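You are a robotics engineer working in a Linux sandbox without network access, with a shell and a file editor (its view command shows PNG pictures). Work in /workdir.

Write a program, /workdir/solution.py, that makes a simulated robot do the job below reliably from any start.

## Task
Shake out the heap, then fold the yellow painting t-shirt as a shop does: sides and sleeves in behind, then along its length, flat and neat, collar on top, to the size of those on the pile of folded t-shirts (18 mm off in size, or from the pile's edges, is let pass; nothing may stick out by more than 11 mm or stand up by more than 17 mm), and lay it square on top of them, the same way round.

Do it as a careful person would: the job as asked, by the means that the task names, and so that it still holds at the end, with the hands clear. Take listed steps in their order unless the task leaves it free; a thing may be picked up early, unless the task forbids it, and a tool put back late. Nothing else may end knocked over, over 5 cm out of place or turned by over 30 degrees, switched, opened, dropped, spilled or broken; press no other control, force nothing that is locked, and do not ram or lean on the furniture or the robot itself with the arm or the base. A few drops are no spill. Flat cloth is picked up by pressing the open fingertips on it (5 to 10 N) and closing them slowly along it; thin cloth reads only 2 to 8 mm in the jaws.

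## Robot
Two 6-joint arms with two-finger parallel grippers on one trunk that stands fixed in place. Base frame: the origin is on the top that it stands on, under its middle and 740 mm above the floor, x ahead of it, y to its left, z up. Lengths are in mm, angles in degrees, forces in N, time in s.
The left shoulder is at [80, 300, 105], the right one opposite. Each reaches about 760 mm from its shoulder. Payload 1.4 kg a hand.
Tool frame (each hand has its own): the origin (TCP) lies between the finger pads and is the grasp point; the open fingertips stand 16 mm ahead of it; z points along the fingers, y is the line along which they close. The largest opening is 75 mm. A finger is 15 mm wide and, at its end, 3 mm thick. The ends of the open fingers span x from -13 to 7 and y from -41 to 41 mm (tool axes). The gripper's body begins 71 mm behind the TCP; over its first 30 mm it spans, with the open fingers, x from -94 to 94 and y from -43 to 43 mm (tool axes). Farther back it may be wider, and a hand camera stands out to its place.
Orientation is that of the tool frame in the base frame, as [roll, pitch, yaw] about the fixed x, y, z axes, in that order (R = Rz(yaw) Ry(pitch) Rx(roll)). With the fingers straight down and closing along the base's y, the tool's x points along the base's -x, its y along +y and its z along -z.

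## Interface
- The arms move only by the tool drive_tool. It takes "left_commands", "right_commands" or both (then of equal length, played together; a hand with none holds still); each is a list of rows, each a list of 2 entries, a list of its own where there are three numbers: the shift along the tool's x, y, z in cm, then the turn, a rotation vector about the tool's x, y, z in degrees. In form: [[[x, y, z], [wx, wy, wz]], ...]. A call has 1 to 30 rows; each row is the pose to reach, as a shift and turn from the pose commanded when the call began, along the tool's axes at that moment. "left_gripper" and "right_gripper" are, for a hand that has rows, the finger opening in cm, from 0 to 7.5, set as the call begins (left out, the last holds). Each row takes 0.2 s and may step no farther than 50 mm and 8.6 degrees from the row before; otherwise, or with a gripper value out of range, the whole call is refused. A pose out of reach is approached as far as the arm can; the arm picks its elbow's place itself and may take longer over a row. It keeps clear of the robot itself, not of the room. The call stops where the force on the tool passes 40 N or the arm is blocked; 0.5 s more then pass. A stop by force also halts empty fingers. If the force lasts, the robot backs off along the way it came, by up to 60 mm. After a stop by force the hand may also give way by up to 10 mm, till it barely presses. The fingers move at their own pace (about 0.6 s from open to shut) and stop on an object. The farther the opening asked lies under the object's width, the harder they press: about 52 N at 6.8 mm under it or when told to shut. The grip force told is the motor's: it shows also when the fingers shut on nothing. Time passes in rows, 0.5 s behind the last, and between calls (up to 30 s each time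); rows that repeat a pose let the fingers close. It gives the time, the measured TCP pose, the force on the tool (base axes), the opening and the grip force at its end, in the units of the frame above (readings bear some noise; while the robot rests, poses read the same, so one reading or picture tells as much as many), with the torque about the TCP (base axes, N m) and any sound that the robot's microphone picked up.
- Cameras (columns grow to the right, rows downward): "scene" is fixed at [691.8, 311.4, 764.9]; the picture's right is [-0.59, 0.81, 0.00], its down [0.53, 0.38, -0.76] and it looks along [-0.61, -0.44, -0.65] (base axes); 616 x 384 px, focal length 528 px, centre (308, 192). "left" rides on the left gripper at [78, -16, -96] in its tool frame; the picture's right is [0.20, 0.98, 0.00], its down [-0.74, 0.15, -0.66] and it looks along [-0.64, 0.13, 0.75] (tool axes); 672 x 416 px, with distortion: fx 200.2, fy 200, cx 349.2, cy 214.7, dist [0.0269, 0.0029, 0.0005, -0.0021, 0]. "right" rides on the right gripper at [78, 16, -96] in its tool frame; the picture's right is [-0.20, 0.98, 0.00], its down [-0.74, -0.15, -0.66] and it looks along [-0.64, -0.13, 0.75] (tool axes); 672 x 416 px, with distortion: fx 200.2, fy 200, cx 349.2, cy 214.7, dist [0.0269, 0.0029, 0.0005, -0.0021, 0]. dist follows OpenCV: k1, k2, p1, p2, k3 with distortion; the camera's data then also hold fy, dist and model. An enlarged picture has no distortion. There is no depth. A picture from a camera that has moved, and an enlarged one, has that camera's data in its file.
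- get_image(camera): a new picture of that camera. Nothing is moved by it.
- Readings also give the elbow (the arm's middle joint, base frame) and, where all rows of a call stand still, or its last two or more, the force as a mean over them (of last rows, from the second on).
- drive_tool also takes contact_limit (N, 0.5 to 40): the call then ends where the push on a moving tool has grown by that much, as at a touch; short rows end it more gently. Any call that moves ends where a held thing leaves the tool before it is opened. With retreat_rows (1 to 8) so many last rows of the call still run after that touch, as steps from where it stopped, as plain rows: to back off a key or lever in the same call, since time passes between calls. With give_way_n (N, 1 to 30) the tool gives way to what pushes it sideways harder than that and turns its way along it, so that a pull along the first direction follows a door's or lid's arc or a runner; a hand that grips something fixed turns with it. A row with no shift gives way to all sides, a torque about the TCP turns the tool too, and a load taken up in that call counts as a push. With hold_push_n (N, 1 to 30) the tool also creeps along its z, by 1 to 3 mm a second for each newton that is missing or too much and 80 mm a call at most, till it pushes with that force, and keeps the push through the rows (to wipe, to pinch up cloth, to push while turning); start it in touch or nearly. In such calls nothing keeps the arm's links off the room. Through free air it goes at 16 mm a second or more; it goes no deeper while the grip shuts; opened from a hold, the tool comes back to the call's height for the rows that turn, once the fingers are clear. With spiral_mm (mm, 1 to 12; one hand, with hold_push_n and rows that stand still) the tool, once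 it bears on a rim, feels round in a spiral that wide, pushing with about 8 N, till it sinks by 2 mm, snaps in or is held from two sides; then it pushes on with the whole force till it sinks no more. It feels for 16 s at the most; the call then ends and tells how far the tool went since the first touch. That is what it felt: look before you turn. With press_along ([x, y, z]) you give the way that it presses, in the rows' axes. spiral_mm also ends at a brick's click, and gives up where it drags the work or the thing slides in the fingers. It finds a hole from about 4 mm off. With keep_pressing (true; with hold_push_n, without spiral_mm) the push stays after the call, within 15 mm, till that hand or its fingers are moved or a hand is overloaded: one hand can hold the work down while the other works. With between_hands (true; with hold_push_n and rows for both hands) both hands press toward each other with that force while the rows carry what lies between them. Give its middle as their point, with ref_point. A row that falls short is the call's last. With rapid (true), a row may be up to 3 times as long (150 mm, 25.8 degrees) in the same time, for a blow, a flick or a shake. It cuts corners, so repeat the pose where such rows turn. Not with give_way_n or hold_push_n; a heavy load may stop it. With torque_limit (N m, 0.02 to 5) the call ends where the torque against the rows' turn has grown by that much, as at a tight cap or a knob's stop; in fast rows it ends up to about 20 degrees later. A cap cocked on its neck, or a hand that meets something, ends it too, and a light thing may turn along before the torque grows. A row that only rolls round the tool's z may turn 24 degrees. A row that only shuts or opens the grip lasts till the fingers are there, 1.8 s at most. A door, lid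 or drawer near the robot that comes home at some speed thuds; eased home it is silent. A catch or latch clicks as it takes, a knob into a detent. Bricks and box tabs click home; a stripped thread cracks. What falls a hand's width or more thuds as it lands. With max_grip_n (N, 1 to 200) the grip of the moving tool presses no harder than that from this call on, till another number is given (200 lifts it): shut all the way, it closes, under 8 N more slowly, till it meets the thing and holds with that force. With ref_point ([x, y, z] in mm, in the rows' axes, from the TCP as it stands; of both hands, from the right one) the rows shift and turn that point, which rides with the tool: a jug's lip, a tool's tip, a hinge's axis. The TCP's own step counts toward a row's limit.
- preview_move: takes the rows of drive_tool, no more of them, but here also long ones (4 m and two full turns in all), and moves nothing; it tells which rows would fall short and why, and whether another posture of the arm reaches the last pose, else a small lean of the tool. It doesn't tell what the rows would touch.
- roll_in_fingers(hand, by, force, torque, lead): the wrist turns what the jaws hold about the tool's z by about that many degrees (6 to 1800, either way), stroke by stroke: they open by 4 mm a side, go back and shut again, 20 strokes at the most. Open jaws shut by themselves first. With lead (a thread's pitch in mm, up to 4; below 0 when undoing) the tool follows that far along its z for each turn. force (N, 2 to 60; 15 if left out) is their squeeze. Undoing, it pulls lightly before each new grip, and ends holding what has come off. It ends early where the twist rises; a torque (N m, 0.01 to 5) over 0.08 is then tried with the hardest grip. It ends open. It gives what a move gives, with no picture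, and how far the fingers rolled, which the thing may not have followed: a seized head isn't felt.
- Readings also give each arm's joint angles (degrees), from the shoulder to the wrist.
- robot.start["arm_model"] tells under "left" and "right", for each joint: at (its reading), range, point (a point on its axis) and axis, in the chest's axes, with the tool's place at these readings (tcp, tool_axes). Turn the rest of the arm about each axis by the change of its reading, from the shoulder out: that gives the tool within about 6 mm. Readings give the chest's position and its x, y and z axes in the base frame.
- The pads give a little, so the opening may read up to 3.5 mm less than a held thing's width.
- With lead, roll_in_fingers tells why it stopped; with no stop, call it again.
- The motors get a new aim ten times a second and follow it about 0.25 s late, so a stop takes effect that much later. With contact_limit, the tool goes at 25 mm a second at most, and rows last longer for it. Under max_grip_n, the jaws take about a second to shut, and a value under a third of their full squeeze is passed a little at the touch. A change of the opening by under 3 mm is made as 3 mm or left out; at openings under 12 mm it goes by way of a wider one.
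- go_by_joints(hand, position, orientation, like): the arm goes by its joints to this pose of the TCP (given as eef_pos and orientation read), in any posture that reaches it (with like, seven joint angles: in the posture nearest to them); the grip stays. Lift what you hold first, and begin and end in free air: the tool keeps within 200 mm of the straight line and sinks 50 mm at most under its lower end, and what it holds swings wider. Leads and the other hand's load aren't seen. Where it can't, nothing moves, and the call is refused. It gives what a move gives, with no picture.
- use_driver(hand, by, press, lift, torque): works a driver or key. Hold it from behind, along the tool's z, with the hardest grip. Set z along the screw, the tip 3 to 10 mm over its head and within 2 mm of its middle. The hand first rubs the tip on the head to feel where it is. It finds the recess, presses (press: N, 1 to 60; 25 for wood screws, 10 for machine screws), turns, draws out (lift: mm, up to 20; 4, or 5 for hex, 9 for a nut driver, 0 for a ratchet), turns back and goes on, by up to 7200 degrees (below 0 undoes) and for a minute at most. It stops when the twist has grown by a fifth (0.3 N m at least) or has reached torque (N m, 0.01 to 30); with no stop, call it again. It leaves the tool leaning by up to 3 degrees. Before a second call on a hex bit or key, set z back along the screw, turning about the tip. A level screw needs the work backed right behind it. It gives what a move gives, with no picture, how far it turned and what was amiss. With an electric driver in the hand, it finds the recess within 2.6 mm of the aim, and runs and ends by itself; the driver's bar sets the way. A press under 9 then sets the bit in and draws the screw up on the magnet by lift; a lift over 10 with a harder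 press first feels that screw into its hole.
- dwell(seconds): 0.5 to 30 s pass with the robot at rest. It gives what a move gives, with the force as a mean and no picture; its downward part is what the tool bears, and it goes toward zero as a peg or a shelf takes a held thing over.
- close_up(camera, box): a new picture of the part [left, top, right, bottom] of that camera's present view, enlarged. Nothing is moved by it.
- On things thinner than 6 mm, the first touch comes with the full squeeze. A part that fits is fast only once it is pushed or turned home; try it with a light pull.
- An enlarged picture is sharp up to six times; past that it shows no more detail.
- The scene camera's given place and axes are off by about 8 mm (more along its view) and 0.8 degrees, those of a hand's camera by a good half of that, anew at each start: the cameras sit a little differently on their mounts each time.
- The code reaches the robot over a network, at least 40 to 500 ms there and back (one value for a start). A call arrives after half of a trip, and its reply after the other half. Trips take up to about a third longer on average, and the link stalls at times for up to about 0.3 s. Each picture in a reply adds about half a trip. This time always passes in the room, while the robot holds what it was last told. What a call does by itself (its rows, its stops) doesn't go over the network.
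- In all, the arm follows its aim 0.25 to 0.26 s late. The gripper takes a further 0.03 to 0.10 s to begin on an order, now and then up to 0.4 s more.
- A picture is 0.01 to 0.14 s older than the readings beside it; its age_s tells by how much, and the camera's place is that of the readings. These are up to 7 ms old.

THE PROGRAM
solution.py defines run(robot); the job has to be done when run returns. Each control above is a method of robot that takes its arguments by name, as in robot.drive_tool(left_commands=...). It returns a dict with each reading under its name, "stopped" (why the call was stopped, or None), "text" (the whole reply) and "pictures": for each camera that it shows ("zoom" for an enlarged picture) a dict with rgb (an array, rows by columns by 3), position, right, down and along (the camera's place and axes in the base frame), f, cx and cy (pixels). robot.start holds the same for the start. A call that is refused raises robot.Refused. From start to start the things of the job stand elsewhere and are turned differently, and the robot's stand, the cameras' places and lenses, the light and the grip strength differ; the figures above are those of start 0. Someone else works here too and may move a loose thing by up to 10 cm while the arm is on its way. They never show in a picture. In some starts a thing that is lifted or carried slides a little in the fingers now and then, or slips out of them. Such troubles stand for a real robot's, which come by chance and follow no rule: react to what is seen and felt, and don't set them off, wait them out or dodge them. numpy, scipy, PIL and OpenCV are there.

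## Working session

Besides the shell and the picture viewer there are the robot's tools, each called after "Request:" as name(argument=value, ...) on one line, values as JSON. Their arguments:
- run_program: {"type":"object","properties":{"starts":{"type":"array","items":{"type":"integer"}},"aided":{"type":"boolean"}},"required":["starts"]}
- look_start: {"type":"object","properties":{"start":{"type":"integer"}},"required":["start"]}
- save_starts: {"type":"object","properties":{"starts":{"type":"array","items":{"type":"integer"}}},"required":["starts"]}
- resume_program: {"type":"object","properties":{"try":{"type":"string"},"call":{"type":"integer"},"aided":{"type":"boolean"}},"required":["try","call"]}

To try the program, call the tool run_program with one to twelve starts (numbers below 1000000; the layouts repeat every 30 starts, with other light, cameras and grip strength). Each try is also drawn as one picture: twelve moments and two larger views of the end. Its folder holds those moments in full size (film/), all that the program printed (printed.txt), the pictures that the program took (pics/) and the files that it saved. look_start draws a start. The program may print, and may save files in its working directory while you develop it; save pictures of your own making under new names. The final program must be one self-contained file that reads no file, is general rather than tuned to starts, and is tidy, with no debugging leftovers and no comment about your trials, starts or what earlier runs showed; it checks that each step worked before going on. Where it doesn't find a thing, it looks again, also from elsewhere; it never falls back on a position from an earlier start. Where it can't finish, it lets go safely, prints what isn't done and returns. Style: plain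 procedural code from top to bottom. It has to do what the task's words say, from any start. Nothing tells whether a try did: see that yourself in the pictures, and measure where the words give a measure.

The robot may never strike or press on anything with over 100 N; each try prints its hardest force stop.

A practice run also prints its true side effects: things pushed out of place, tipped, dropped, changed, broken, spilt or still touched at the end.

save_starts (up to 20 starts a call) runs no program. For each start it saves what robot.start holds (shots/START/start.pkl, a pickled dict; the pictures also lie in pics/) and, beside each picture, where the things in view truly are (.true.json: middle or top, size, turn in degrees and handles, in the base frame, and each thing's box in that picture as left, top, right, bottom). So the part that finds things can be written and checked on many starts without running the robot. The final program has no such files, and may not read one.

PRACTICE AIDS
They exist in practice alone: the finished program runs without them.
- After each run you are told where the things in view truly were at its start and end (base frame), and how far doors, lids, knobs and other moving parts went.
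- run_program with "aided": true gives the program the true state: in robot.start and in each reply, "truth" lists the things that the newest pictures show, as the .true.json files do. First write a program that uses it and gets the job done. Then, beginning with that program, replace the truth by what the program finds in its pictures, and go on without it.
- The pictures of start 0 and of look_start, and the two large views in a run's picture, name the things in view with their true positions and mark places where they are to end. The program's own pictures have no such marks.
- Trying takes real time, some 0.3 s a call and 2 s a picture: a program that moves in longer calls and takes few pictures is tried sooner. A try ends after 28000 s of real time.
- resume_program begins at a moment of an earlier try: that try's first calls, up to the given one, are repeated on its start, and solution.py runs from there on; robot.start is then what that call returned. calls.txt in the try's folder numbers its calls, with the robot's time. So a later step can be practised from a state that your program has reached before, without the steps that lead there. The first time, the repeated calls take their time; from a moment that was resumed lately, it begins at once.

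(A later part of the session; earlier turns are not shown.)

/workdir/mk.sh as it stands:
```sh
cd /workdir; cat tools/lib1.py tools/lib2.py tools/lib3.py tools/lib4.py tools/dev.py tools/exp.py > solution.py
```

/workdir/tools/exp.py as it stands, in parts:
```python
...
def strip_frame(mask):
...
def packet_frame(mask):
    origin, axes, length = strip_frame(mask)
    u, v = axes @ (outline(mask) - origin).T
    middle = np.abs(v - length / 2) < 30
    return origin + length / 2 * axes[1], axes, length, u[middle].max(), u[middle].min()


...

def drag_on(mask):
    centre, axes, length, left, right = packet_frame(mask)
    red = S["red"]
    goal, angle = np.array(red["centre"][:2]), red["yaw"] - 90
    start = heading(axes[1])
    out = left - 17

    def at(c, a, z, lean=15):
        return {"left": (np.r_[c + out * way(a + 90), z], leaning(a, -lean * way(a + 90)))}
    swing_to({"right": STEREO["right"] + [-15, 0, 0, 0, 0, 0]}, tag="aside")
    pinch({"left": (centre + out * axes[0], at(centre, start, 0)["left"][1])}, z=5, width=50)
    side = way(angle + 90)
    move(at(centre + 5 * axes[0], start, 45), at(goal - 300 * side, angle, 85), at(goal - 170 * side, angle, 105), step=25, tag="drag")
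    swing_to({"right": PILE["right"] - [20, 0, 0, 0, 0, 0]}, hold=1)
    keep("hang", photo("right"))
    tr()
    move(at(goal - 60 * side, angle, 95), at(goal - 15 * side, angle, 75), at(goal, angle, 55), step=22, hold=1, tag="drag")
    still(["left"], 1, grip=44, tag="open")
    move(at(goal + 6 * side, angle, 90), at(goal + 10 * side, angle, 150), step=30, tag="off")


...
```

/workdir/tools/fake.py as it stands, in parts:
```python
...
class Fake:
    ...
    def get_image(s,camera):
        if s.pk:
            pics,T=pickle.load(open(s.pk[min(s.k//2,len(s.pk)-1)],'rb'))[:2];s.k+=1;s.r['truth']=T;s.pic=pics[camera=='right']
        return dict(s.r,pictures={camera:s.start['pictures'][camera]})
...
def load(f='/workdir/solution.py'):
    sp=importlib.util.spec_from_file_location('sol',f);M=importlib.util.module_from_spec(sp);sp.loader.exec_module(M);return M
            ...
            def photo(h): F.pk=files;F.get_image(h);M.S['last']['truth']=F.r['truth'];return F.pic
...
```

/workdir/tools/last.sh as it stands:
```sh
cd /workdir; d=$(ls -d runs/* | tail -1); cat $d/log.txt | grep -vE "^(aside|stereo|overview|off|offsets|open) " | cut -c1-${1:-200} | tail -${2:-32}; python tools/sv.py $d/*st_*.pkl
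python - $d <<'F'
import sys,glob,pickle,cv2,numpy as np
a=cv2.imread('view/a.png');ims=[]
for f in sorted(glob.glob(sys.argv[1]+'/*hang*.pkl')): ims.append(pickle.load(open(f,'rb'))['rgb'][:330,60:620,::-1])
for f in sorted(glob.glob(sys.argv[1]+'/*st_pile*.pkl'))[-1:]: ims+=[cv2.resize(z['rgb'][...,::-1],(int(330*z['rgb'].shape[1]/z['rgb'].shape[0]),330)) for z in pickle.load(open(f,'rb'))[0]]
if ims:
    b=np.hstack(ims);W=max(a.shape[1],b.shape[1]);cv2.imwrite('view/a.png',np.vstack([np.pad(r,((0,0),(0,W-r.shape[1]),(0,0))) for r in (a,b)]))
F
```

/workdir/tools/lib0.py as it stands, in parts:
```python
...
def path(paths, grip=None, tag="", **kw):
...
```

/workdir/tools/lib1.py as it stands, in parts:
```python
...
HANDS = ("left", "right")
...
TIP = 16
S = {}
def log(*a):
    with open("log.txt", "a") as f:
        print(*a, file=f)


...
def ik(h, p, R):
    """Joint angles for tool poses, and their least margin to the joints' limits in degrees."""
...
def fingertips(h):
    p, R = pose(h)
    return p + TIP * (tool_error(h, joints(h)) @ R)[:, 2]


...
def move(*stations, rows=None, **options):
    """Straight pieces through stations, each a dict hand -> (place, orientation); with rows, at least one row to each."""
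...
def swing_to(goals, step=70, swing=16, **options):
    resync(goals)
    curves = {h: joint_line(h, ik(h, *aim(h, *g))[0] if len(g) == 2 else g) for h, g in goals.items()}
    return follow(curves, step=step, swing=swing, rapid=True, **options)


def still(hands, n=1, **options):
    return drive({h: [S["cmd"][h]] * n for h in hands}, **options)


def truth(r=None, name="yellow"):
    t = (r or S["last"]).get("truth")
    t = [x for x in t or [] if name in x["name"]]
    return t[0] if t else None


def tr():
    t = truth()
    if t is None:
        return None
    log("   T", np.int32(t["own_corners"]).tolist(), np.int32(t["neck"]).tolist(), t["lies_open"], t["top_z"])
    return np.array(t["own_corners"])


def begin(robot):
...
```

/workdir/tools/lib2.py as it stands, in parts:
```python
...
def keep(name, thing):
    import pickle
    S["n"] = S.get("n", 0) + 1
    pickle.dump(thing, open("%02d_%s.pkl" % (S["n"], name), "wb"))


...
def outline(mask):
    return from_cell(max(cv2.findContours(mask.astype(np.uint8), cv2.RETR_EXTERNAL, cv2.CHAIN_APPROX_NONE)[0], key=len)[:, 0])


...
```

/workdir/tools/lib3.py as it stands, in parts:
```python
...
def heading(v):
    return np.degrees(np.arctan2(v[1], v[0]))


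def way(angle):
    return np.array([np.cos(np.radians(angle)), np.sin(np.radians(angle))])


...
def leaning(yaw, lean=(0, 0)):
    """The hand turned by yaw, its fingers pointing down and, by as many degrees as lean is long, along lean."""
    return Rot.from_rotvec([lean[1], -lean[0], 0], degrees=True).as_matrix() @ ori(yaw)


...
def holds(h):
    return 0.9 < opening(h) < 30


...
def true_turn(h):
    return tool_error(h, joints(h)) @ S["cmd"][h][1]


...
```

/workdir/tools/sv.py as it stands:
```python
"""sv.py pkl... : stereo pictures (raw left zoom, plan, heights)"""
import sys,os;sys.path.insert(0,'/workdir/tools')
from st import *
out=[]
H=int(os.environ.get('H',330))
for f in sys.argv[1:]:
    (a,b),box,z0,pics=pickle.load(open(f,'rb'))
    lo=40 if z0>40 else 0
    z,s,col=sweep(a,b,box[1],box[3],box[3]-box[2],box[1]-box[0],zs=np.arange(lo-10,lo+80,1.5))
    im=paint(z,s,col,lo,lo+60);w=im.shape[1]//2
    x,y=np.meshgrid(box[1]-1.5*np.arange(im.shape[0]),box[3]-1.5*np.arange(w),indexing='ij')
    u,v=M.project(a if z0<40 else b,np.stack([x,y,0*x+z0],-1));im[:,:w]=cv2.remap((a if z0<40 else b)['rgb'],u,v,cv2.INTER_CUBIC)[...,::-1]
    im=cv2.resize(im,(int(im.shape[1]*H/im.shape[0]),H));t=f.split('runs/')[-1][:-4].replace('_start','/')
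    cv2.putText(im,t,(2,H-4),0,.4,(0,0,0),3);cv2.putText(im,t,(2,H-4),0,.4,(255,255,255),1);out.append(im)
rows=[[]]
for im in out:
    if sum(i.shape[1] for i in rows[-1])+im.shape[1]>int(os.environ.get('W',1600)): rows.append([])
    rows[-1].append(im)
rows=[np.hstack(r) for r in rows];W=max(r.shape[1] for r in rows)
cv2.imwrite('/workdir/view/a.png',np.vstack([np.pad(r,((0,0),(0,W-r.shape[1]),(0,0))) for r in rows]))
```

View /workdir/view/a.png

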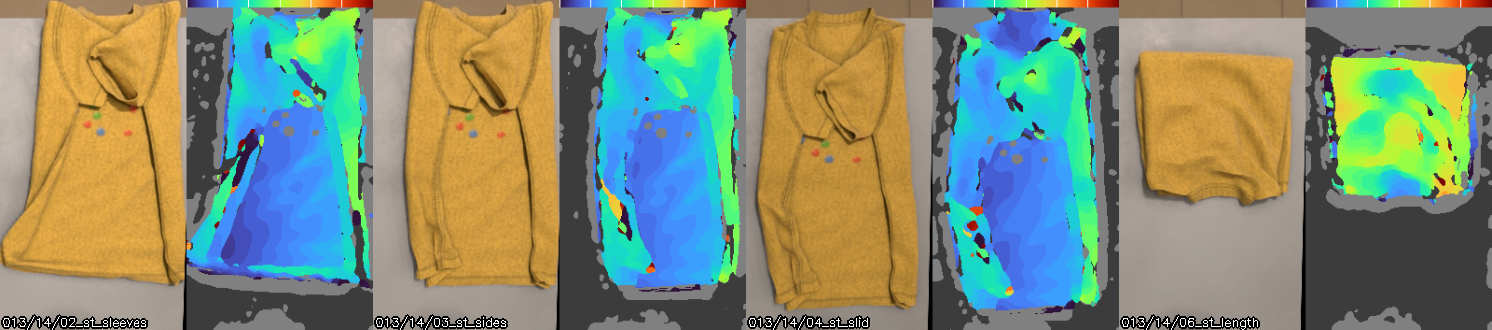

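```bash
cd /workdir; cat tools/fake.py; cat > /tmp/reach.py <<'F'
import sys,json,glob,pickle;sys.path.insert(0,'/workdir/tools')
import fake,numpy as np
M=fake.load()
class R: pass
r=R();r.start=pickle.load(open('/workdir/shots/0/start.pkl','rb'));M.begin(r)
print(M.S['arm']['left']['range'],M.S['arm']['left']['lengths'],M.S['arm']['left']['wrist'])
piles={}
for v in range(30):
    T=[t for c in ("scene","left","right") for t in json.load(open("/workdir/shots/%d/pics/000_%s.true.json"%(v,c)))["things"] if "red" in t["name"]]
    if not T: print(v,'none');continue
    t=T[0];c=np.array(t['centre'][:2]);a=t['yaw']-90;piles[v]=(c.tolist(),a)
    out=[]
    for h,s in (('left',1),('right',-1)):
        ok=[]
        for lean in range(15,96,10):
            p=np.r_[c+s*85*M.way(a+90),58];Rm=M.leaning(a,-s*lean*M.way(a+90))
            q,m=M.ik(h,p-16*Rm[:,2],Rm)
            ok.append('%3d'%m if m>0 else '  .')
        out.append(' '.join(ok))
    print('%2d'%v,c,'%3d'%a,'|'.join(out))
pickle.dump(piles,open('/tmp/piles.pkl','wb'))
F
python /tmp/reach.py
```

```text
"""Kinematic stand-in for the robot, only to catch slips in the code before a real try."""
import pickle,numpy as np,sys,importlib.util,os
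from scipy.spatial.transform import Rotation as Rot
class Refused(Exception):pass
class Fake:
    Refused=Refused
    def __init__(s,M,n):
        s.M=M;s.k=0;s.pk=[];s.start=pickle.load(open(f'/workdir/shots/{n}/start.pkl','rb'));s.r=dict(s.start)
        import json;s.start['truth']=s.r['truth']=json.load(open(f'/workdir/shots/{n}/pics/000_scene.true.json'))['things']
        s.c={h:(np.array(s.r[h+'_eef_pos']),Rot.from_euler('xyz',s.r[h+'_orientation'],degrees=True).as_matrix()) for h in('left','right')}
    def drive_tool(s,**k):
        s.r=dict(s.r);lim=3 if k.get('rapid') else 1;n=0
        for h in('left','right'):
            rows=k.get(h+'_commands')
            if rows is None: continue
            assert 1<=len(rows)<=30;n=len(rows)
            p0,R0=s.c[h];pp,RR=p0,R0
            for d,w in rows:
                p=p0+R0@np.array(d)*10;R=R0@Rot.from_rotvec(w,degrees=True).as_matrix()
                if np.linalg.norm(p-pp)>50*lim or np.degrees(Rot.from_matrix(RR.T@R).magnitude())>8.6*lim: raise Refused('step %s %.1f %.1f'%(h,np.linalg.norm(p-pp),np.degrees(Rot.from_matrix(RR.T@R).magnitude())))
                pp,RR=p,R;q,miss=s.M.ik(h,p,R);miss=3-miss
                if miss>3: print('   reach',h,p.round(),round(miss),q.round())
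            s.c[h]=(pp,RR);pp=pp.copy();pp[1]-=(8*(1 if h=='left' else -1) if abs(pp[1]+40)>175 and s.r[h+'_opening']<10 and pp[2]>300 else 0);s.r[h+'_eef_pos']=pp.tolist();s.r[h+'_orientation']=Rot.from_matrix(RR).as_euler('xyz',degrees=True).tolist();s.r[h+'_joint angles']=np.insert(q,2,0).tolist()
            if h+'_gripper' in k: s.r[h+'_opening']=max(4,k[h+'_gripper']*10)
        s.r['clock']+=n*.2+.8
        return s.r
    def get_image(s,camera):
        if s.pk:
            pics,T=pickle.load(open(s.pk[min(s.k//2,len(s.pk)-1)],'rb'))[:2];s.k+=1;s.r['truth']=T;s.pic=pics[camera=='right']
        return dict(s.r,pictures={camera:s.start['pictures'][camera]})
    def close_up(s,camera,box): return dict(s.r,pictures={'zoom':s.start['pictures'][camera]})
    def dwell(s,seconds): return s.r
def load(f='/workdir/solution.py'):
    sp=importlib.util.spec_from_file_location('sol',f);M=importlib.util.module_from_spec(sp);sp.loader.exec_module(M);return M
if __name__=='__main__':
    for n in sys.argv[1:]:
        os.makedirs(f'/tmp/f_start{n}',exist_ok=True);os.chdir(f'/tmp/f_start{n}');os.system('rm -f *')
        M=load();F=Fake(M,int(n)%30);
        if os.environ.get('PK'):
            import glob;files=sorted(f for f in glob.glob(os.environ['PK']+'/*.pkl') if 'zoom' not in f)
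            def photo(h): F.pk=files;F.get_image(h);M.S['last']['truth']=F.r['truth'];return F.pic
            M.photo=photo
        M.run(F);print(n,'clock',F.r['clock'])
[[-148.  173.]
 [ -88.  118.]
 [   2.  175.]
 [ -88.   88.]
 [   2.  178.]
 [-118.  118.]] [252.2213512  264.0441251   73.94700749] [-4.39901386e+01 -2.10333041e-02 -1.66326830e+02]
 0 [357. 412.]   7   7   .   .   .   .   .   .   .   .|  .   .   .   .   .   .  10  16  13
 1 [322. 417.]   8  10   2   .   .   .   .   .   .   .|  .   .   .   .   .   6  21  27  23
 2 [346. 387.]  -4   7   .   .   .   .   .   .   .   .|  .   .   .   .  25  42  37  31  24
 3 [324. 383.]  -7   8   .   .   .   .   .   .   .   .|  .   .   .  17  43  39  35  30  20
 4 [377. 358.]  -9   4   .   .   .   .   .   .   .   .|  .   .   .  13  40  41  36  30  21
 5 [380. 424.]  -1   .   .   .   .   .   .   .   .   .|  .   .   .   .   .   0  15  21  17
 6 [323. 410.]  -8   5   .   .   .   .   .   .   .   .|  .   .   .   2  29  38  34  30  24
 7 [367. 352.]  -3   9   1   .   .   .   .   .   .   .|  .   .   .   7  33  45  39  31  22
 8 [331. 463.]   1   1   .   .   .   .   .   .   .   .|  .   .   .   .   .   .   7  13  10
 9 [368. 426.]   4   3   .   .   .   .   .   .   .   .|  .   .   .   .   .   .   5  12   8
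10 [310. 400.]  10  13   6   .   .   .   .   .   .   .|  .   .   .   .   .  16  31  33  22
11 [336. 338.]  -2  13   6   .   .   .   .   .   .   .|  .   .   .  28  50  45  39  31  16
12 [330. 361.] -11   8   .   .   .   .   .   .   .   .|  .   .   5  35  40  37  34  30  15
13 [368. 339.] -13   6   .   .   .   .   .   .   .   .|  .   .   6  36  42  38  34  30  14
14 [336. 415.]   3   7   .   .   .   .   .   .   .   .|  .   .   .   .   .  15  30  32  23
15 [329. 342.]  27  22  20  16  11   5   .   .   .   .|  .   .   .   .   .   .   .   2   .
16 [325. 445.] -16   .   .   .   .   .   .   .   .   .|  .   .   .   .  17  32  30  28  27
17 [357. 429.]   4   4   .   .   .   .   .   .   .   .|  .   .   .   .   .   .   9  15  11
18 [343. 411.]  -7   3   .   .   .   .   .   .   .   .|  .   .   .   .  18  39  35  30  25
19 [339. 429.]  -6   2   .   .   .   .   .   .   .   .|  .   .   .   .   6  28  35  30  25
20 [378. 331.]  -4   9   2   .   .   .   .   .   .   .|  .   .   .  16  42  46  39  32  19
21 [379. 379.] -11   1   .   .   .   .   .   .   .   .|  .   .   .   4  30  39  35  30  23
22 [334. 450.] -21   .   .   .   .   .   .   .   .   .|  .   .   .   .  16  29  28  28  27
23 [359. 364.]  21  18  14   9   3   .   .   .   .   .|  .   .   .   .   .   .   .   .   .
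24 [375. 373.]   0   7   .   .   .   .   .   .   .   .|  .   .   .   .   9  30  40  32  23
25 [333. 325.] -16   9   1   .   .   .   .   .   .   .|  .   0  33  39  37  35  32  24   7
26 [390. 431.]   9   2   .   .   .   .   .   .   .   .|  .   .   .   .   .   .   .   .   .
27 [368. 417.]  17  10   4   .   .   .   .   .   .   .|  .   .   .   .   .   .   .   .   .
28 [393. 401.]   6   4   .   .   .   .   .   .   .   .|  .   .   .   .   .   .   1   8   4
29 [334. 375.]  16  16  11   5   .   .   .   .   .   .|  .   .   .   .   .   .  13  21  17
```

```bash
cd /workdir; cp tools/exp.py tools/exp015.py; python - <<'F'
s=open('tools/exp.py').read()
a=s.index('def drag_on');b=s.index('def run')
s=s[:a]+'''def scoop_turn(h, angle, lean, skew=0):
    s = 1 if h == "left" else -1
    return leaning(angle + skew, -s * lean * way(angle + 90 + skew))


def reach_over(goal, angle, half):
    """The skew and lean with which the right hand best reaches its edge of the packet on the pile, and by how much it falls short."""
    for short in range(0, 200, 10):
        p = np.r_[goal - (half + short) * way(angle + 90), 66]
        options = []
        for skew in range(0, -51, -10):
            for lean in range(55, 81, 5):
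                R = scoop_turn("right", angle, lean, skew)
                if min(ik("right", p + [0, 0, z] - TIP * R[:, 2], R)[1] for z in (0, 55)) > 8:
                    options.append((lean - 0.5 * skew, skew, lean))
        if options:
            return min(options)[1:] + (short,)


def carry_on(mask):
    centre, axes, length, left, right = packet_frame(mask)
    red = S["red"]
    goal, angle = np.array(red["centre"][:2]), red["yaw"] - 90
    start = heading(axes[1])
    centre = centre + (left + right) / 2 * axes[0]
    edge = (left - right) / 2
    skew, far_lean, short = reach_over(goal, angle, edge - 28)
    log("edge", edge, "skew", skew, far_lean, short)
    skews, gaps = {"left": 0, "right": skew}, {"left": 62, "right": 54}
    leans = {"left": 32, "right": 55}

    def scoop(out, z):
        goals = {}
        for h, s in zip(HANDS, (1, -1)):
            R = scoop_turn(h, start, leans[h], skews[h])
            goals[h] = (np.r_[centre + s * (edge + out[h]) * axes[0], z] - s * (gaps[h] / 2 + 3) * R[:, 1], R)
        return goals
    beside, under = {"left": 14, "right": 14}, {"left": -8, "right": -18}
    swing_to(scoop(beside, 65), grip=gaps, hold=1, tag="over")
    move(scoop(beside, 25), scoop(beside, 8), scoop(beside, -1), rows=3, tag="down")
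    move(scoop(under, -1), step=10, hold=1, tag="under")
    keep("hang", photo("right"))
    still(HANDS, 1, grip=0, tag="shut")
    wide = {h: abs((fingertips(h)[:2] - centre) @ axes[0]) for h in HANDS}
    log(wide)

    def at(c, a, z, slack, lean):
        return {h: (np.r_[c + s * (wide[h] - slack) * way(a + 90), z[k]], scoop_turn(h, a, lean[k], skews[h])) for k, (h, s) in enumerate(zip(HANDS, (1, -1)))}
    move(at(centre, start, (60, 60), 6, (32, 55)), at(centre, start, (140, 140), 9, (32, 55)), step=25, hold=1, tag="lift")
    keep("hang", S["robot"].get_image(camera="scene")["pictures"]["scene"])
    tr()
    side = way(angle + 90)
    there = goal - short * side
    move(at(there - 150 * side, angle, (140, 140), 9, (20, far_lean)), at(there, angle, (125, 125), 9, (10, far_lean)), step=25, hold=1, tag="carry")
    keep("hang", photo("right"))
    tr()
    move(at(there, angle, (85, 90), 6, (10, far_lean)), at(there, angle, (56, 64), 0, (10, far_lean)), step=15, hold=1, tag="lower")
    still(HANDS, 1, grip=44, tag="open")
    out = {"left": np.r_[side, 0], "right": -np.r_[way(angle + 90 + skew), 0]}
    here = {h: (fingertips(h), true_turn(h)) for h in HANDS}
    move({"left": (here["left"][0] + 8 * out["left"] + [0, 0, 40], here["left"][1]), "right": (here["right"][0] + 55 * out["right"] + [0, 0, 2], here["right"][1])},
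         {h: (p + 70 * out[h] + [0, 0, 90], R) for h, (p, R) in here.items()}, step=25, tag="off")


'''+s[b:]
open('tools/exp.py','w').write(s)
F
sh mk.sh; cat tools/mkpk.py; cat > /tmp/t.py <<'F'
import sys,pickle;sys.path.insert(0,'/workdir/tools')
import fake,numpy as np
M=fake.load()
class R: pass
r=R();r.start=pickle.load(open('/workdir/shots/0/start.pkl','rb'));M.begin(r)
for v,(c,a) in pickle.load(open('/tmp/piles.pkl','rb')).items(): print(v,c,a,M.reach_over(np.array(c),a,80))
F
python /tmp/t.py; rm -rf /tmp/pk; python tools/mkpk.py runs/013_start14/06_st_length.pkl; PK=/tmp/pk python tools/fake.py 14; cat /tmp/f_start14/log.txt | cut -c1-200
```

```text
import pickle,sys,os,glob
os.system('rm -f /tmp/pk/*')
for i,f in enumerate(sys.argv[1:]): pickle.dump(pickle.load(open(f,'rb')),open('/tmp/pk/%02d.pkl'%i,'wb'))
0 [357.0, 412.0] 7.0 (-30, 55, 0)
1 [322.0, 417.0] 8.0 (-30, 55, 0)
2 [346.0, 387.0] -4.0 (0, 55, 0)
3 [324.0, 383.0] -7.0 (0, 55, 0)
4 [377.0, 358.0] -9.0 (0, 55, 0)
5 [380.0, 424.0] -1.0 (-30, 60, 0)
6 [323.0, 410.0] -8.0 (0, 55, 0)
7 [367.0, 352.0] -3.0 (0, 55, 0)
8 [331.0, 463.0] 1.0 (-20, 65, 0)
9 [368.0, 426.0] 4.0 (-30, 60, 0)
10 [310.0, 400.0] 10.0 (-20, 55, 0)
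11 [336.0, 338.0] -2.0 (0, 55, 0)
12 [330.0, 361.0] -11.0 (0, 55, 0)
13 [368.0, 339.0] -13.0 (0, 55, 0)
14 [336.0, 415.0] 3.0 (-20, 55, 0)
15 [329.0, 342.0] 27.0 (-30, 55, 0)
16 [325.0, 445.0] -16.0 (-10, 55, 0)
17 [357.0, 429.0] 4.0 (-30, 60, 0)
18 [343.0, 411.0] -7.0 (-10, 55, 0)
19 [339.0, 429.0] -6.0 (-20, 55, 0)
20 [378.0, 331.0] -4.0 (0, 55, 0)
21 [379.0, 379.0] -11.0 (0, 55, 0)
22 [334.0, 450.0] -21.0 (0, 60, 0)
23 [359.0, 364.0] 21.0 (-40, 55, 0)
24 [375.0, 373.0] 0.0 (-10, 55, 0)
25 [333.0, 325.0] -16.0 (0, 55, 0)
26 [390.0, 431.0] 9.0 (-40, 65, 0)
27 [368.0, 417.0] 17.0 (-50, 60, 0)
28 [393.0, 401.0] 6.0 (-40, 55, 0)
29 [334.0, 375.0] 16.0 (-30, 55, 0)
offsets left [ 0.4 -0.2  0.7  1.6 -0.1 -0.3]
offsets right [-0.7  2.5 -2.   4.3  0.2  0.2]
wall 11:43:33Traceback (most recent call last):
  File "/workdir/tools/mkpk.py", line 3, in <module>
    for i,f in enumerate(sys.argv[1:]): pickle.dump(pickle.load(open(f,'rb')),open('/tmp/pk/%02d.pkl'%i,'wb'))
                                                                              ~~~~^^^^^^^^^^^^^^^^^^^^^^^^^^^
FileNotFoundError: [Errno 2] No such file or directory: '/tmp/pk/00.pkl'
Traceback (most recent call last):
  File "/workdir/tools/fake.py", line 43, in <module>
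    M.run(F);print(n,'clock',F.r['clock'])
    ~~~~~^^^
  File "/workdir/solution.py", line 961, in run
    rgb, mask = merge([photo(h) for h in HANDS], 15)
                       ~~~~~^^^
  File "/workdir/tools/fake.py", line 41, in photo
    def photo(h): F.pk=files;F.get_image(h);M.S['last']['truth']=F.r['truth'];return F.pic
                                                                                     ^^^^^
AttributeError: 'Fake' object has no attribute 'pic'
```

```bash
cd /workdir; cat > tools/mkpk.py <<'F'
import pickle,sys,os,glob
os.system('mkdir -p /tmp/pk; rm -f /tmp/pk/*')
for i,f in enumerate(sys.argv[1:]):
    d=pickle.load(open(f,'rb'))
    if 'st_' in f: d=(d[3],None)
    pickle.dump(d,open('/tmp/pk/%02d.pkl'%i,'wb'))
F
python tools/mkpk.py runs/013_start14/06_st_length.pkl; PK=/tmp/pk python tools/fake.py 14; cat /tmp/f_start14/log.txt | cut -c1-200
```

```text
14 clock 21.0
offsets left [ 0.4 -0.2  0.7  1.6 -0.1 -0.3]
offsets right [-0.7  2.5 -2.   4.3  0.2  0.2]
wall 11:43:41
strip 372 -40 0 len 228 [(98, -118), (108, -116), (112, -116), (118, -116), (118, -116), (116, -108)]
edge 117.0 skew -20 55 0
over t=1.8/0 | l [372  72  97] e[0 0 0]/0 tilt33 F[ 0 -1  0] o62.0 g0 | r [ 373 -166   99] e[0 0 0]/0 tilt54 F[ 0 -1  0] o54.0 g0 c194 
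down t=3.2/0 | l [372  72  31] e[0 0 0]/0 tilt33 F[ 0 -1  0] o62.0 g0 | r [ 373 -166   33] e[0 0 0]/0 tilt54 F[ 0 -1  0] o54.0 g0 c194 
under t=5.0/0 | l [372  50  31] e[0 0 0]/0 tilt33 F[ 0 -1  0] o62.0 g0 | r [ 373 -134   33] e[0 0 0]/0 tilt55 F[ 0 -1  0] o54.0 g0 c140 
shut t=6.0/0 | l [372  50  31] e[0 0 0]/0 tilt33 F[ 0 -1  0] o4.0 g0 | r [ 373 -134   33] e[0 0 0]/0 tilt55 F[ 0 -1  0] o4.0 g0 c140 
{'left': np.float64(80.16542047899037), 'right': np.float64(82.82008961393527)}
lift t=8.0/0 | l [372  41 154] e[0 0 0]/0 tilt33 F[ 0 -1  0] o4.0 g0 | r [ 368 -125  149] e[0 0 0]/0 tilt55 F[ 0 -1  0] o4.0 g0 c122 
carry t=12.8/0 | l [331 488 141] e[0 0 0]/0 tilt9 F[ 0 -1  0] o4.0 g0 | r [336 329 134] e[0 0 0]/0 tilt58 F[ 0 -1  0] o4.0 g0 c58 
lower t=14.8/0 | l [332 498  72] e[0 0 0]/0 tilt11 F[ 0 -1  0] o4.0 g0 | r [337 320  73] e[0 0 0]/0 tilt58 F[ 0 -1  0] o4.0 g0 c67 
open t=15.8/0 | l [332 498  72] e[0 0 0]/0 tilt11 F[ 0 -1  0] o44.0 g0 | r [337 320  73] e[0 0 0]/0 tilt58 F[ 0 -1  0] o44.0 g0 c67 
off t=17.8/0 | l [325 565 162] e[0 0 0]/0 tilt12 F[ 0 -1  0] o44.0 g0 | r [316 253 163] e[0 0 0]/0 tilt58 F[ 0 -1  0] o44.0 g0 c101 
stereo t=21.0/0 | l [233 545 294] e[0 0 0]/0 tilt33 F[ 0 -1  0] o75.0 g0 | r [316  76 307] e[0 0 0]/0 tilt52 F[ 0 -1  0] o75.0 g0 c263 
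STEREO 4 pile
None
wall 11:43:42
```

Request:
resume_program(try="013_start14", call=121, aided=true)

```text
start 14: the program ran to its end; ended at 192 s after 19 calls; force stops 0; side effects: none; picture: runs/016_start14/film.png
truly, at the start (base frame, mm): yellow painting t-shirt middle [245.0, 61.0, 35.0], its own corners (two of the hem, then the upper outer ends) [[250.0, 142.0, 2.0], [268.0, 66.0, 1.0], [147.0, 44.0, 1.0], [318.0, 122.0, 3.0]], the middle of its top edge [192.0, -30.0, 2.0], 17% lying open; folded red t-shirt middle [336.0, 415.0, 31.0], turned 93.0 degrees; folded blue t-shirt middle [325.0, 409.0, 10.0], turned 91.0 degrees
truly, at the end (base frame, mm): yellow painting t-shirt middle [347.0, 425.0, 57.0], its own corners (two of the hem, then the upper outer ends) [[258.0, 491.0, 58.0], [265.0, 312.0, 51.0], [332.0, 419.0, 46.0], [322.0, 440.0, 46.0]], the middle of its top edge [230.0, 409.0, 43.0], 28% lying open; folded red t-shirt middle [336.0, 415.0, 31.0], turned 93.0 degrees; folded blue t-shirt middle [325.0, 409.0, 10.0], turned 91.0 degrees
```

```bash
cd /workdir; sh tools/last.sh 220
```

```text
wall 11:44:11
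strip 372 -40 0 len 228 [(98, -116), (108, -116), (114, -116), (118, -116), (120, -116), (118, -110)]
edge 117.0 skew -20 55 0
over t=172.5/5 | l [371  70  98] e[ 1  1 -2]/0 tilt33 F[-1  0  1] o61.9 g0 | r [ 374 -165  100] e[-1 -1 -1]/1 tilt54 F[ 2 -1  1] o54.0 g0 c191 
down t=173.8/8 | l [370  71  33] e[ 2  0 -2]/0 tilt33 F[-3  2  3] o61.9 g0 | r [ 373 -164   35] e[ 0 -2 -2]/0 tilt54 F[0 0 2] o54.0 g0 c192 
under t=175.4/17 | l [368  65  31] e[  4 -15   0]/4 tilt29 F[-1 13 12] o62.5 g3 | r [ 374 -133   35] e[ 0 -1 -2]/0 tilt55 F[ 0 -1  0] o54.0 g0 c155 
shut t=176.8/31 | l [371  51  32] e[ 1 -2 -2]/1 tilt32 F[0 1 1] o6.1 g53 | r [ 374 -132   35] e[ 0 -2 -2]/0 tilt55 F[ 0  0 -1] o4.9 g53 c140 
{'left': np.float64(82.08853283449432), 'right': np.float64(81.10010174846286)}
lift t=178.6/52 | l [372  44 154] e[ 0 -1 -1]/0 tilt32 F[ 0  1 -2] o6.1 g52 | r [ 367 -122  150] e[ 0 -1 -1]/0 tilt55 F[ 0  0 -3] o4.9 g53 c122 
   T [[307, 42, 105], [300, -122, 76], [362, -34, 63], [357, -11, 65]] [272, -26, 67] 0.23 169.0
carry t=183.3/111 | l [329 487 141] e[ 2  3 -1]/1 tilt10 F[-3 -3 -2] o6.1 g53 | r [336 332 138] e[ 0 -2 -4]/0 tilt59 F[-4 -9 -2] o4.9 g53 c55 
   T [[264, 483, 94], [272, 320, 55], [332, 419, 46], [323, 442, 50]] [237, 413, 49] 0.23 164.0
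lower t=185.3/144 | l [330 497  74] e[ 1  3 -3]/0 tilt11 F[1 1 3] o6.1 g53 | r [338 324  78] e[-1 -3 -4]/1 tilt59 F[3 5 0] o4.9 g53 c66 
STEREO 4 pile
   T [[258, 491, 58], [265, 312, 51], [332, 419, 46], [322, 440, 46]] [230, 409, 43] 0.28 91.0
{'name': 'yellow painting t-shirt', 'centre': [347.0, 425.0, 57.0], 'corners': [[438.0, 308.0, 55.0], [441.0, 541.0, 65.0], [241.0, 526.0, 64.0], [267.0, 298.0, 47.0]], 'top_z': 91.0, 'own_corners': [[258.0, 491.0, 58.0]
wall 11:47:13
```

View /workdir/view/a.png

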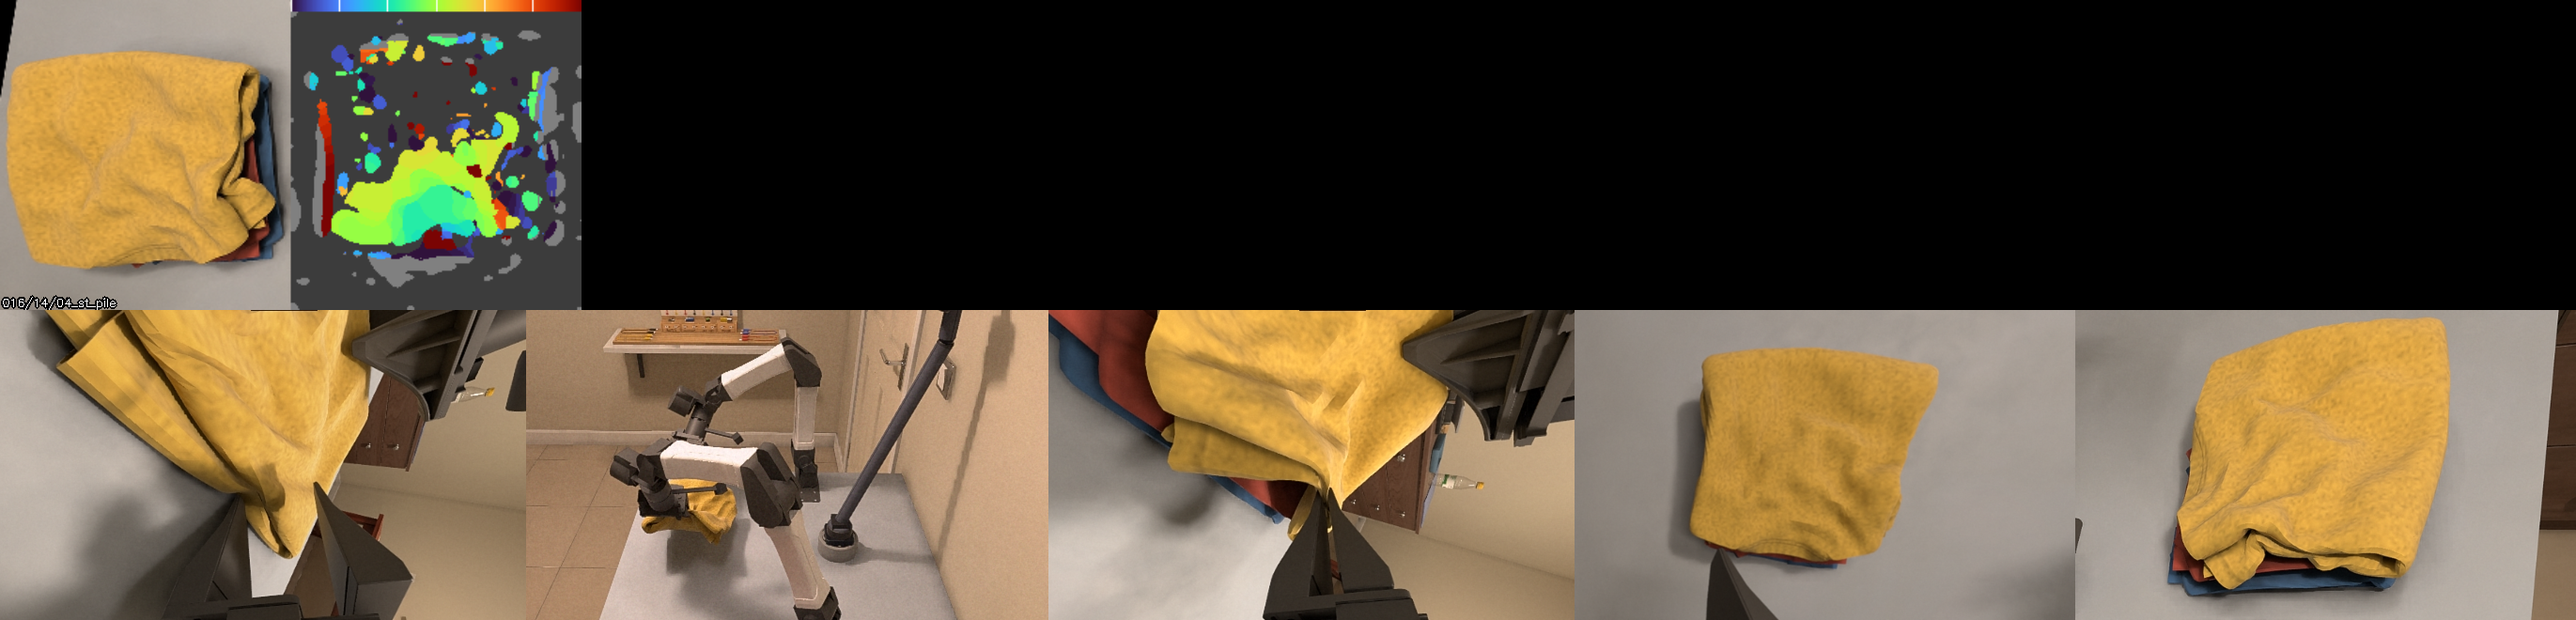

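```bash
cd /workdir; python - <<'F'
s=open('tools/exp.py').read()
a=s.index('def carry_on');b=s.index('def run')
s=s[:a]+'''def carry_on(mask):
    origin, axes, length = strip_frame(mask)
    red = S["red"]
    goal, angle = np.array(red["centre"][:2]), red["yaw"] - 90
    start = heading(axes[1])
    u, v = axes @ (outline(mask) - origin).T
    body = np.abs(v - 0.6 * length) < 0.3 * length
    middle = (np.median(u[body & (u > 0)]) + np.median(u[body & (u < 0)])) / 2
    at_v = 64
    near = np.abs(v - at_v) < 12
    edge = {"left": u[near].max() - middle, "right": middle - u[near].min()}
    centre = origin + middle * axes[0] + at_v * axes[1]
    ahead, side = way(angle), way(angle + 90)
    goal = goal + (at_v - length / 2) * ahead
    tail = length - at_v
    skew, far_lean, short = reach_over(goal + 25 * ahead, angle, edge["right"] - 25)
    log("edge", edge, "skew", skew, far_lean, short)
    skews, gaps = {"left": 0, "right": skew}, {"left": 58, "right": 54}
    leans = {"left": 30, "right": 55}

    def scoop(out, z):
        goals = {}
        for h, s in zip(HANDS, (1, -1)):
            R = scoop_turn(h, start, leans[h], skews[h])
            goals[h] = (np.r_[centre + s * (edge[h] + out[h]) * axes[0], z] - s * (gaps[h] / 2 + 3) * R[:, 1], R)
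        return goals
    beside, under = {"left": 14, "right": 14}, {"left": -2, "right": -12}
    swing_to(scoop(beside, 65), grip=gaps, hold=1, tag="over")
    move(scoop(beside, 25), scoop(beside, 8), scoop(beside, 0), rows=3, tag="down")
    move(scoop(under, 0.5), step=10, hold=1, tag="under")
    still(HANDS, 1, grip=0, tag="shut")
    held = {h: axes @ (fingertips(h)[:2] - centre) for h in HANDS}
    log(held)

    def at(c, a, z, taut, lean):
        return {h: (np.r_[c + (held[h][0] + s * taut) * way(a + 90) + held[h][1] * way(a), z + (4 if s < 0 else 0)], scoop_turn(h, a, lean[k], skews[h])) for k, (h, s) in enumerate(zip(HANDS, (1, -1)))}
    move(at(centre + 5 * axes[1], start, 70, 10, (30, 55)), at(centre + 30 * axes[1], start, 190, 14, (30, 55)), step=25, hold=1, tag="lift")
    keep("hang", S["robot"].get_image(camera="scene")["pictures"]["scene"])
    keep("hang", photo("right"))
    log(truth())
    far = (10, far_lean)
    move(at(goal + 50 * ahead - 150 * side, angle, 190, 14, (20, far_lean)), at(goal + 50 * ahead, angle, 185, 14, far), step=25, hold=1, tag="carry")
    keep("hang", photo("right"))
    log(truth())
    move(at(goal + 40 * ahead, angle, 150, 14, far), at(goal + 12 * ahead, angle, 110, 14, far), at(goal - 4 * ahead, angle, 80, 14, far), at(goal, angle, 57, 14, far), step=15, hold=1, tag="lower")
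    keep("hang", photo("right"))
    log(truth())
    here = {h: (fingertips(h), true_turn(h)) for h in HANDS}
    move(here, hold=1, tag="ease")
    still(HANDS, 1, grip=44, tag="open")
    out = {"left": np.r_[side, 0], "right": -np.r_[way(angle + 90 + skew), 0]}
    move({"left": (here["left"][0] + 8 * out["left"] + [0, 0, 40], here["left"][1]), "right": (here["right"][0] + 55 * out["right"] + [0, 0, 2], here["right"][1])},
         {h: (p + 70 * out[h] + [0, 0, 90], R) for h, (p, R) in here.items()}, step=25, tag="off")


'''+s[b:]
open('tools/exp.py','w').write(s)
F
sh mk.sh; PK=/tmp/pk python tools/fake.py 14; cat /tmp/f_start14/log.txt | cut -c1-200
cat > tools/last.sh <<'G'
cd /workdir; d=$(ls -d runs/* | tail -1); cat $d/log.txt | grep -vE "^(aside|stereo|overview|off|offsets|open) " | sed "s/'name': 'yellow painting t-shirt', //; s/\.0,/,/g; s/\.0]/]/g; s/np.float64//g" | cut -c1-${1:-200} | tail -${2:-32}; H=300 python tools/sv.py $d/*st_*.pkl
python - $d <<'F'
import sys,glob,pickle,cv2,numpy as np
a=cv2.imread('view/a.png');ims=[]
for f in sorted(glob.glob(sys.argv[1]+'/*hang*.pkl')): ims.append(cv2.resize(pickle.load(open(f,'rb'))['rgb'][:330,100:560,::-1],(390,280)))
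z=[cv2.resize(z['rgb'][...,::-1],(int(300*z['rgb'].shape[1]/z['rgb'].shape[0]),300)) for f in sorted(glob.glob(sys.argv[1]+'/*st_pile*.pkl'))[-1:] for z in pickle.load(open(f,'rb'))[0]]
rows=[a]
if z: rows=[np.hstack([a]+z)] if a.shape[0]==300 and a.shape[1]<700 else [a,np.hstack(z)]
if ims: rows.append(np.hstack(ims))
W=max(r.shape[1] for r in rows);cv2.imwrite('view/a.png',np.vstack([np.pad(r,((0,0),(0,W-r.shape[1]),(0,0))) for r in rows]))
F
G
```

```text
14 clock 23.599999999999998
offsets left [ 0.4 -0.2  0.7  1.6 -0.1 -0.3]
offsets right [-0.7  2.5 -2.   4.3  0.2  0.2]
wall 11:49:30
strip 372 -40 0 len 228 [(98, -118), (108, -116), (112, -116), (118, -116), (118, -116), (116, -108)]
edge {'left': np.float64(108.99999999999999), 'right': np.float64(117.00000000000001)} skew -10 55 0
over t=1.8/0 | l [322  64  95] e[0 0 0]/0 tilt30 F[ 0 -1  0] o58.0 g0 | r [ 323 -166   99] e[0 0 0]/0 tilt53 F[ 0 -1  0] o54.0 g0 c186 
down t=3.2/0 | l [322  64  30] e[0 0 0]/0 tilt30 F[ 0 -1  0] o58.0 g0 | r [ 323 -166   34] e[0 0 0]/0 tilt53 F[ 0 -1  0] o54.0 g0 c186 
under t=4.8/0 | l [322  48  30] e[0 0 0]/0 tilt30 F[ 0 -1  0] o58.0 g0 | r [ 323 -140   34] e[0 0 0]/0 tilt54 F[ 0 -1  0] o54.0 g0 c144 
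shut t=5.8/0 | l [322  48  30] e[0 0 0]/0 tilt30 F[ 0 -1  0] o4.0 g0 | r [ 323 -140   34] e[0 0 0]/0 tilt54 F[ 0 -1  0] o4.0 g0 c144 
{'left': array([7.92857240e+01, 2.26063081e-03]), 'right': array([-88.0493031,   2.9929328])}
lift t=8.4/0 | l [352  62 204] e[0 0 0]/0 tilt31 F[ 0 -1  0] o4.0 g0 | r [ 353 -154  203] e[0 0 0]/0 tilt54 F[ 0 -1  0] o4.0 g0 c172 
None
carry t=13.2/0 | l [327 508 200] e[0 0 0]/0 tilt16 F[ 0 -1  0] o4.0 g0 | r [342 300 197] e[0 0 0]/0 tilt60 F[ 0 -1  0] o4.0 g0 c96 
None
lower t=16.2/0 | l [281 508  73] e[0 0 0]/0 tilt11 F[ 0 -1  0] o4.0 g0 | r [293 298  70] e[0 0 0]/0 tilt58 F[ 0 -1  0] o4.0 g0 c74 
None
ease t=17.4/0 c75 
open t=18.4/0 | l [281 508  73] e[0 0 0]/0 tilt11 F[ 0 -1  0] o44.0 g0 | r [293 298  70] e[0 0 0]/0 tilt58 F[ 0 -1  0] o44.0 g0 c75 
off t=20.4/0 | l [275 575 163] e[0 0 0]/0 tilt10 F[ 0 -1  0] o44.0 g0 | r [284 228 160] e[0 0 0]/0 tilt57 F[ 0 -1  0] o44.0 g0 c126 
stereo t=23.6/0 | l [233 545 294] e[0 0 0]/0 tilt33 F[ 0 -1  0] o75.0 g0 | r [316  76 307] e[0 0 0]/0 tilt52 F[ 0 -1  0] o75.0 g0 c263 
STEREO 5 pile
None
wall 11:49:31
```

Request:
resume_program(try="013_start14", call=121, aided=true)

```text
start 14: the program ran to its end; ended at 196 s after 21 calls; force stops 0; side effects: none; picture: runs/017_start14/film.png
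truly, at the start (base frame, mm): yellow painting t-shirt middle [245.0, 61.0, 35.0], its own corners (two of the hem, then the upper outer ends) [[250.0, 142.0, 2.0], [268.0, 66.0, 1.0], [147.0, 44.0, 1.0], [318.0, 122.0, 3.0]], the middle of its top edge [192.0, -30.0, 2.0], 17% lying open; folded red t-shirt middle [336.0, 415.0, 31.0], turned 93.0 degrees; folded blue t-shirt middle [325.0, 409.0, 10.0], turned 91.0 degrees
truly, at the end (base frame, mm): yellow painting t-shirt middle [353.0, 465.0, 58.0], its own corners (two of the hem, then the upper outer ends) [[253.0, 488.0, 54.0], [272.0, 402.0, 57.0], [369.0, 476.0, 46.0], [348.0, 477.0, 52.0]], the middle of its top edge [284.0, 495.0, 48.0], 23% lying open; folded red t-shirt middle [336.0, 415.0, 31.0], turned 93.0 degrees; folded blue t-shirt middle [325.0, 409.0, 10.0], turned 91.0 degrees
```

```bash
cd /workdir; sh tools/last.sh 330
```

```text
wall 11:49:47
strip 372 -40 0 len 228 [(98, -116), (108, -116), (114, -116), (120, -116), (120, -116), (118, -110)]
edge {'left': (108.99999999999999), 'right': (119.00000000000001)} skew -10 55 0
over t=172.5/5 | l [320  62  96] e[ 2  2 -1]/0 tilt31 F[ 3 -2  1] o58.0 g0 | r [ 324 -166   99] e[-1 -2 -1]/1 tilt53 F[ 1 -1  1] o54.0 g0 c184 
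down t=173.8/9 | l [321  63  33] e[ 1  1 -3]/0 tilt31 F[0 0 2] o58.0 g0 | r [ 322 -166   36] e[ 0 -2 -2]/0 tilt54 F[-1  1  2] o54.0 g0 c186 
under t=175.2/19 | l [320  48  32] e[ 2  0 -2]/0 tilt31 F[-2  2  0] o58.0 g0 | r [ 323 -140   35] e[ 0 -2 -1]/0 tilt54 F[ 1 -1 -1] o54.0 g0 c145 
shut t=177.2/37 | l [322  47  33] e[ 0  1 -2]/0 tilt31 F[-1  1  0] o6.3 g42 | r [ 322 -140   35] e[ 0 -2 -1]/0 tilt54 F[ 1  0 -1] o0.0 g40 c144 
{'left': array([78.12916363, -0.4376006 ]), 'right': array([-88.45910177,   2.74563031])}
lift t=179.6/63 | l [352  62 205] e[ 0 -1 -1]/1 tilt30 F[-4  1 -2] o6.3 g42 | r [ 352 -154  203] e[1 0 0]/0 tilt54 F[-2  2 -2] o0.0 g41 c172 
{'centre': [384, 38, 95], 'corners': [[427, 148, 130], [312, 84, 172], [264, -5, 9], [473, -41, 8]], 'top_z': 220, 'own_corners': [[326, 48, 179], [271, 26, 29], [374, 42, 81], [363, 33, 103]], 'lies_open': 0.15, 'neck': [300, 50, 118]}
carry t=184.5/114 | l [324 503 201] e[ 3  3 -1]/1 tilt16 F[-3 -2 -3] o6.1 g42 | r [342 301 200] e[ 0 -2 -3]/0 tilt61 F[-4 -8 -3] o0.0 g41 c95 
{'centre': [369, 456, 109], 'corners': [[479, 362, 47], [386, 567, 121], [278, 521, 161], [269, 365, 47]], 'top_z': 227, 'own_corners': [[306, 503, 168], [272, 401, 56], [368, 461, 88], [352, 460, 103]], 'lies_open': 0.19, 'neck': [283, 488, 96]}
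lower t=187.5/153 | l [278 504  75] e[ 2  3 -3]/1 tilt12 F[-1  1  4] o6.1 g42 | r [293 299  75] e[-1 -1 -5]/0 tilt58 F[1 0 1] o0.0 g41 c73 
{'centre': [353, 464, 57], 'corners': [[479, 368, 50], [372, 564, 14], [234, 517, 82], [269, 365, 46]], 'top_z': 97, 'own_corners': [[254, 499, 47], [272, 402, 57], [369, 476, 46], [348, 476, 51]], 'lies_open': 0.22, 'neck': [285, 496, 44]}
ease t=188.7/168 | l [277 503  76] e[ 2  2 -1]/1 tilt11 F[2 3 2] o6.1 g42 | r [294 300  78] e[-1 -2 -3]/0 tilt58 F[-2 -3  0] o0.0 g40 c72 
STEREO 5 pile
   T [[253, 488, 54], [272, 402, 57], [369, 476, 46], [348, 477, 52]] [284, 495, 48] 0.23 97.0
{'centre': [353, 465, 58], 'corners': [[479, 368, 48], [370, 567, 21], [221, 509, 69], [269, 365, 46]], 'top_z': 97, 'own_corners': [[253, 488, 54], [272, 402, 57], [369, 476, 46], [348, 477, 52]], 'lies_open': 0.23, 'neck': [284, 495, 48]}
wall 11:53:06
```

View /workdir/view/a.png

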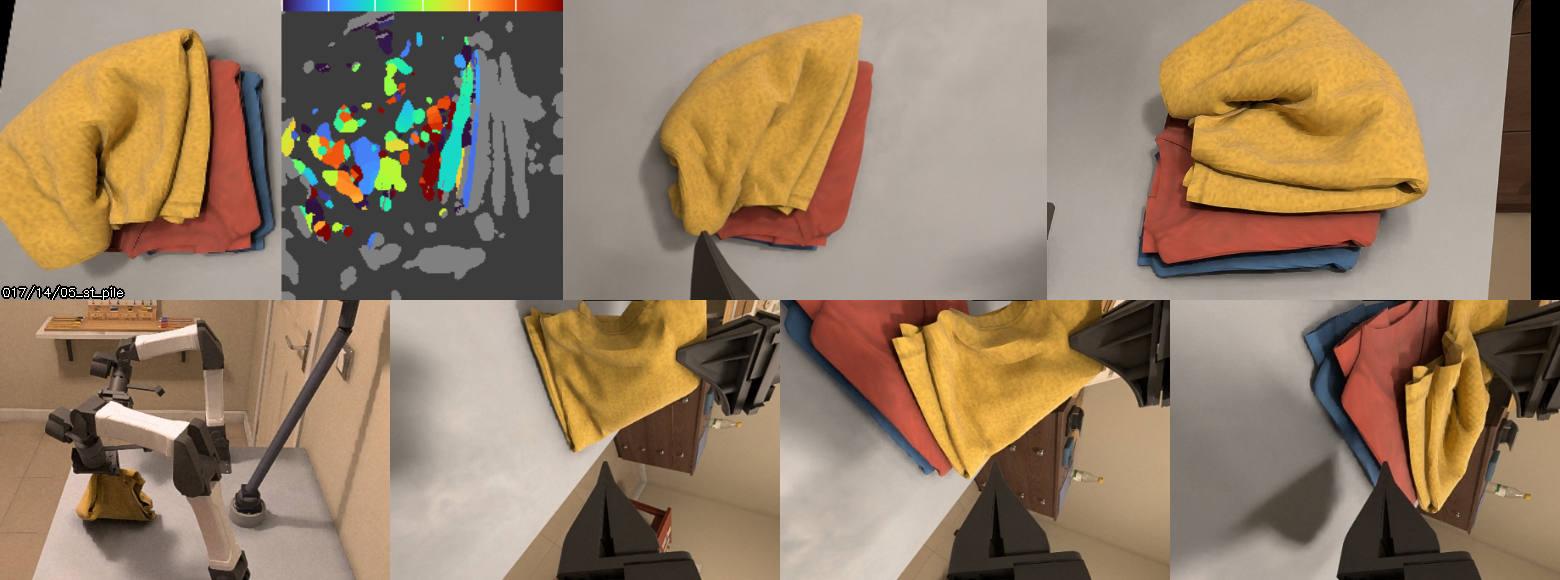

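```bash
cd /workdir; python - <<'F'
s=open('tools/exp.py').read()
s=s.replace('''{"left": -2, "right": -12}''','''{"left": -4, "right": -24}''')
s=s.replace('''    move(scoop(under, 0.5), step=10, hold=1, tag="under")
    still(HANDS, 1, grip=0, tag="shut")
''','''    move(scoop(under, 0), step=10, hold=1, tag="under")
    keep("hang", photo("right"))
    still(HANDS, 1, grip=0, tag="shut")
    if not all(holds(h) for h in HANDS):
        keep("hang", photo("right"))
        return
''')
s=s.replace('''    keep("hang", S["robot"].get_image(camera="scene")["pictures"]["scene"])
    keep("hang", photo("right"))
    log(truth())
    far''','''    keep("hang", S["robot"].get_image(camera="scene")["pictures"]["scene"])
    log(truth())
    far''')
open('tools/exp.py','w').write(s)
F
sh mk.sh
```

```text
(no output)
```

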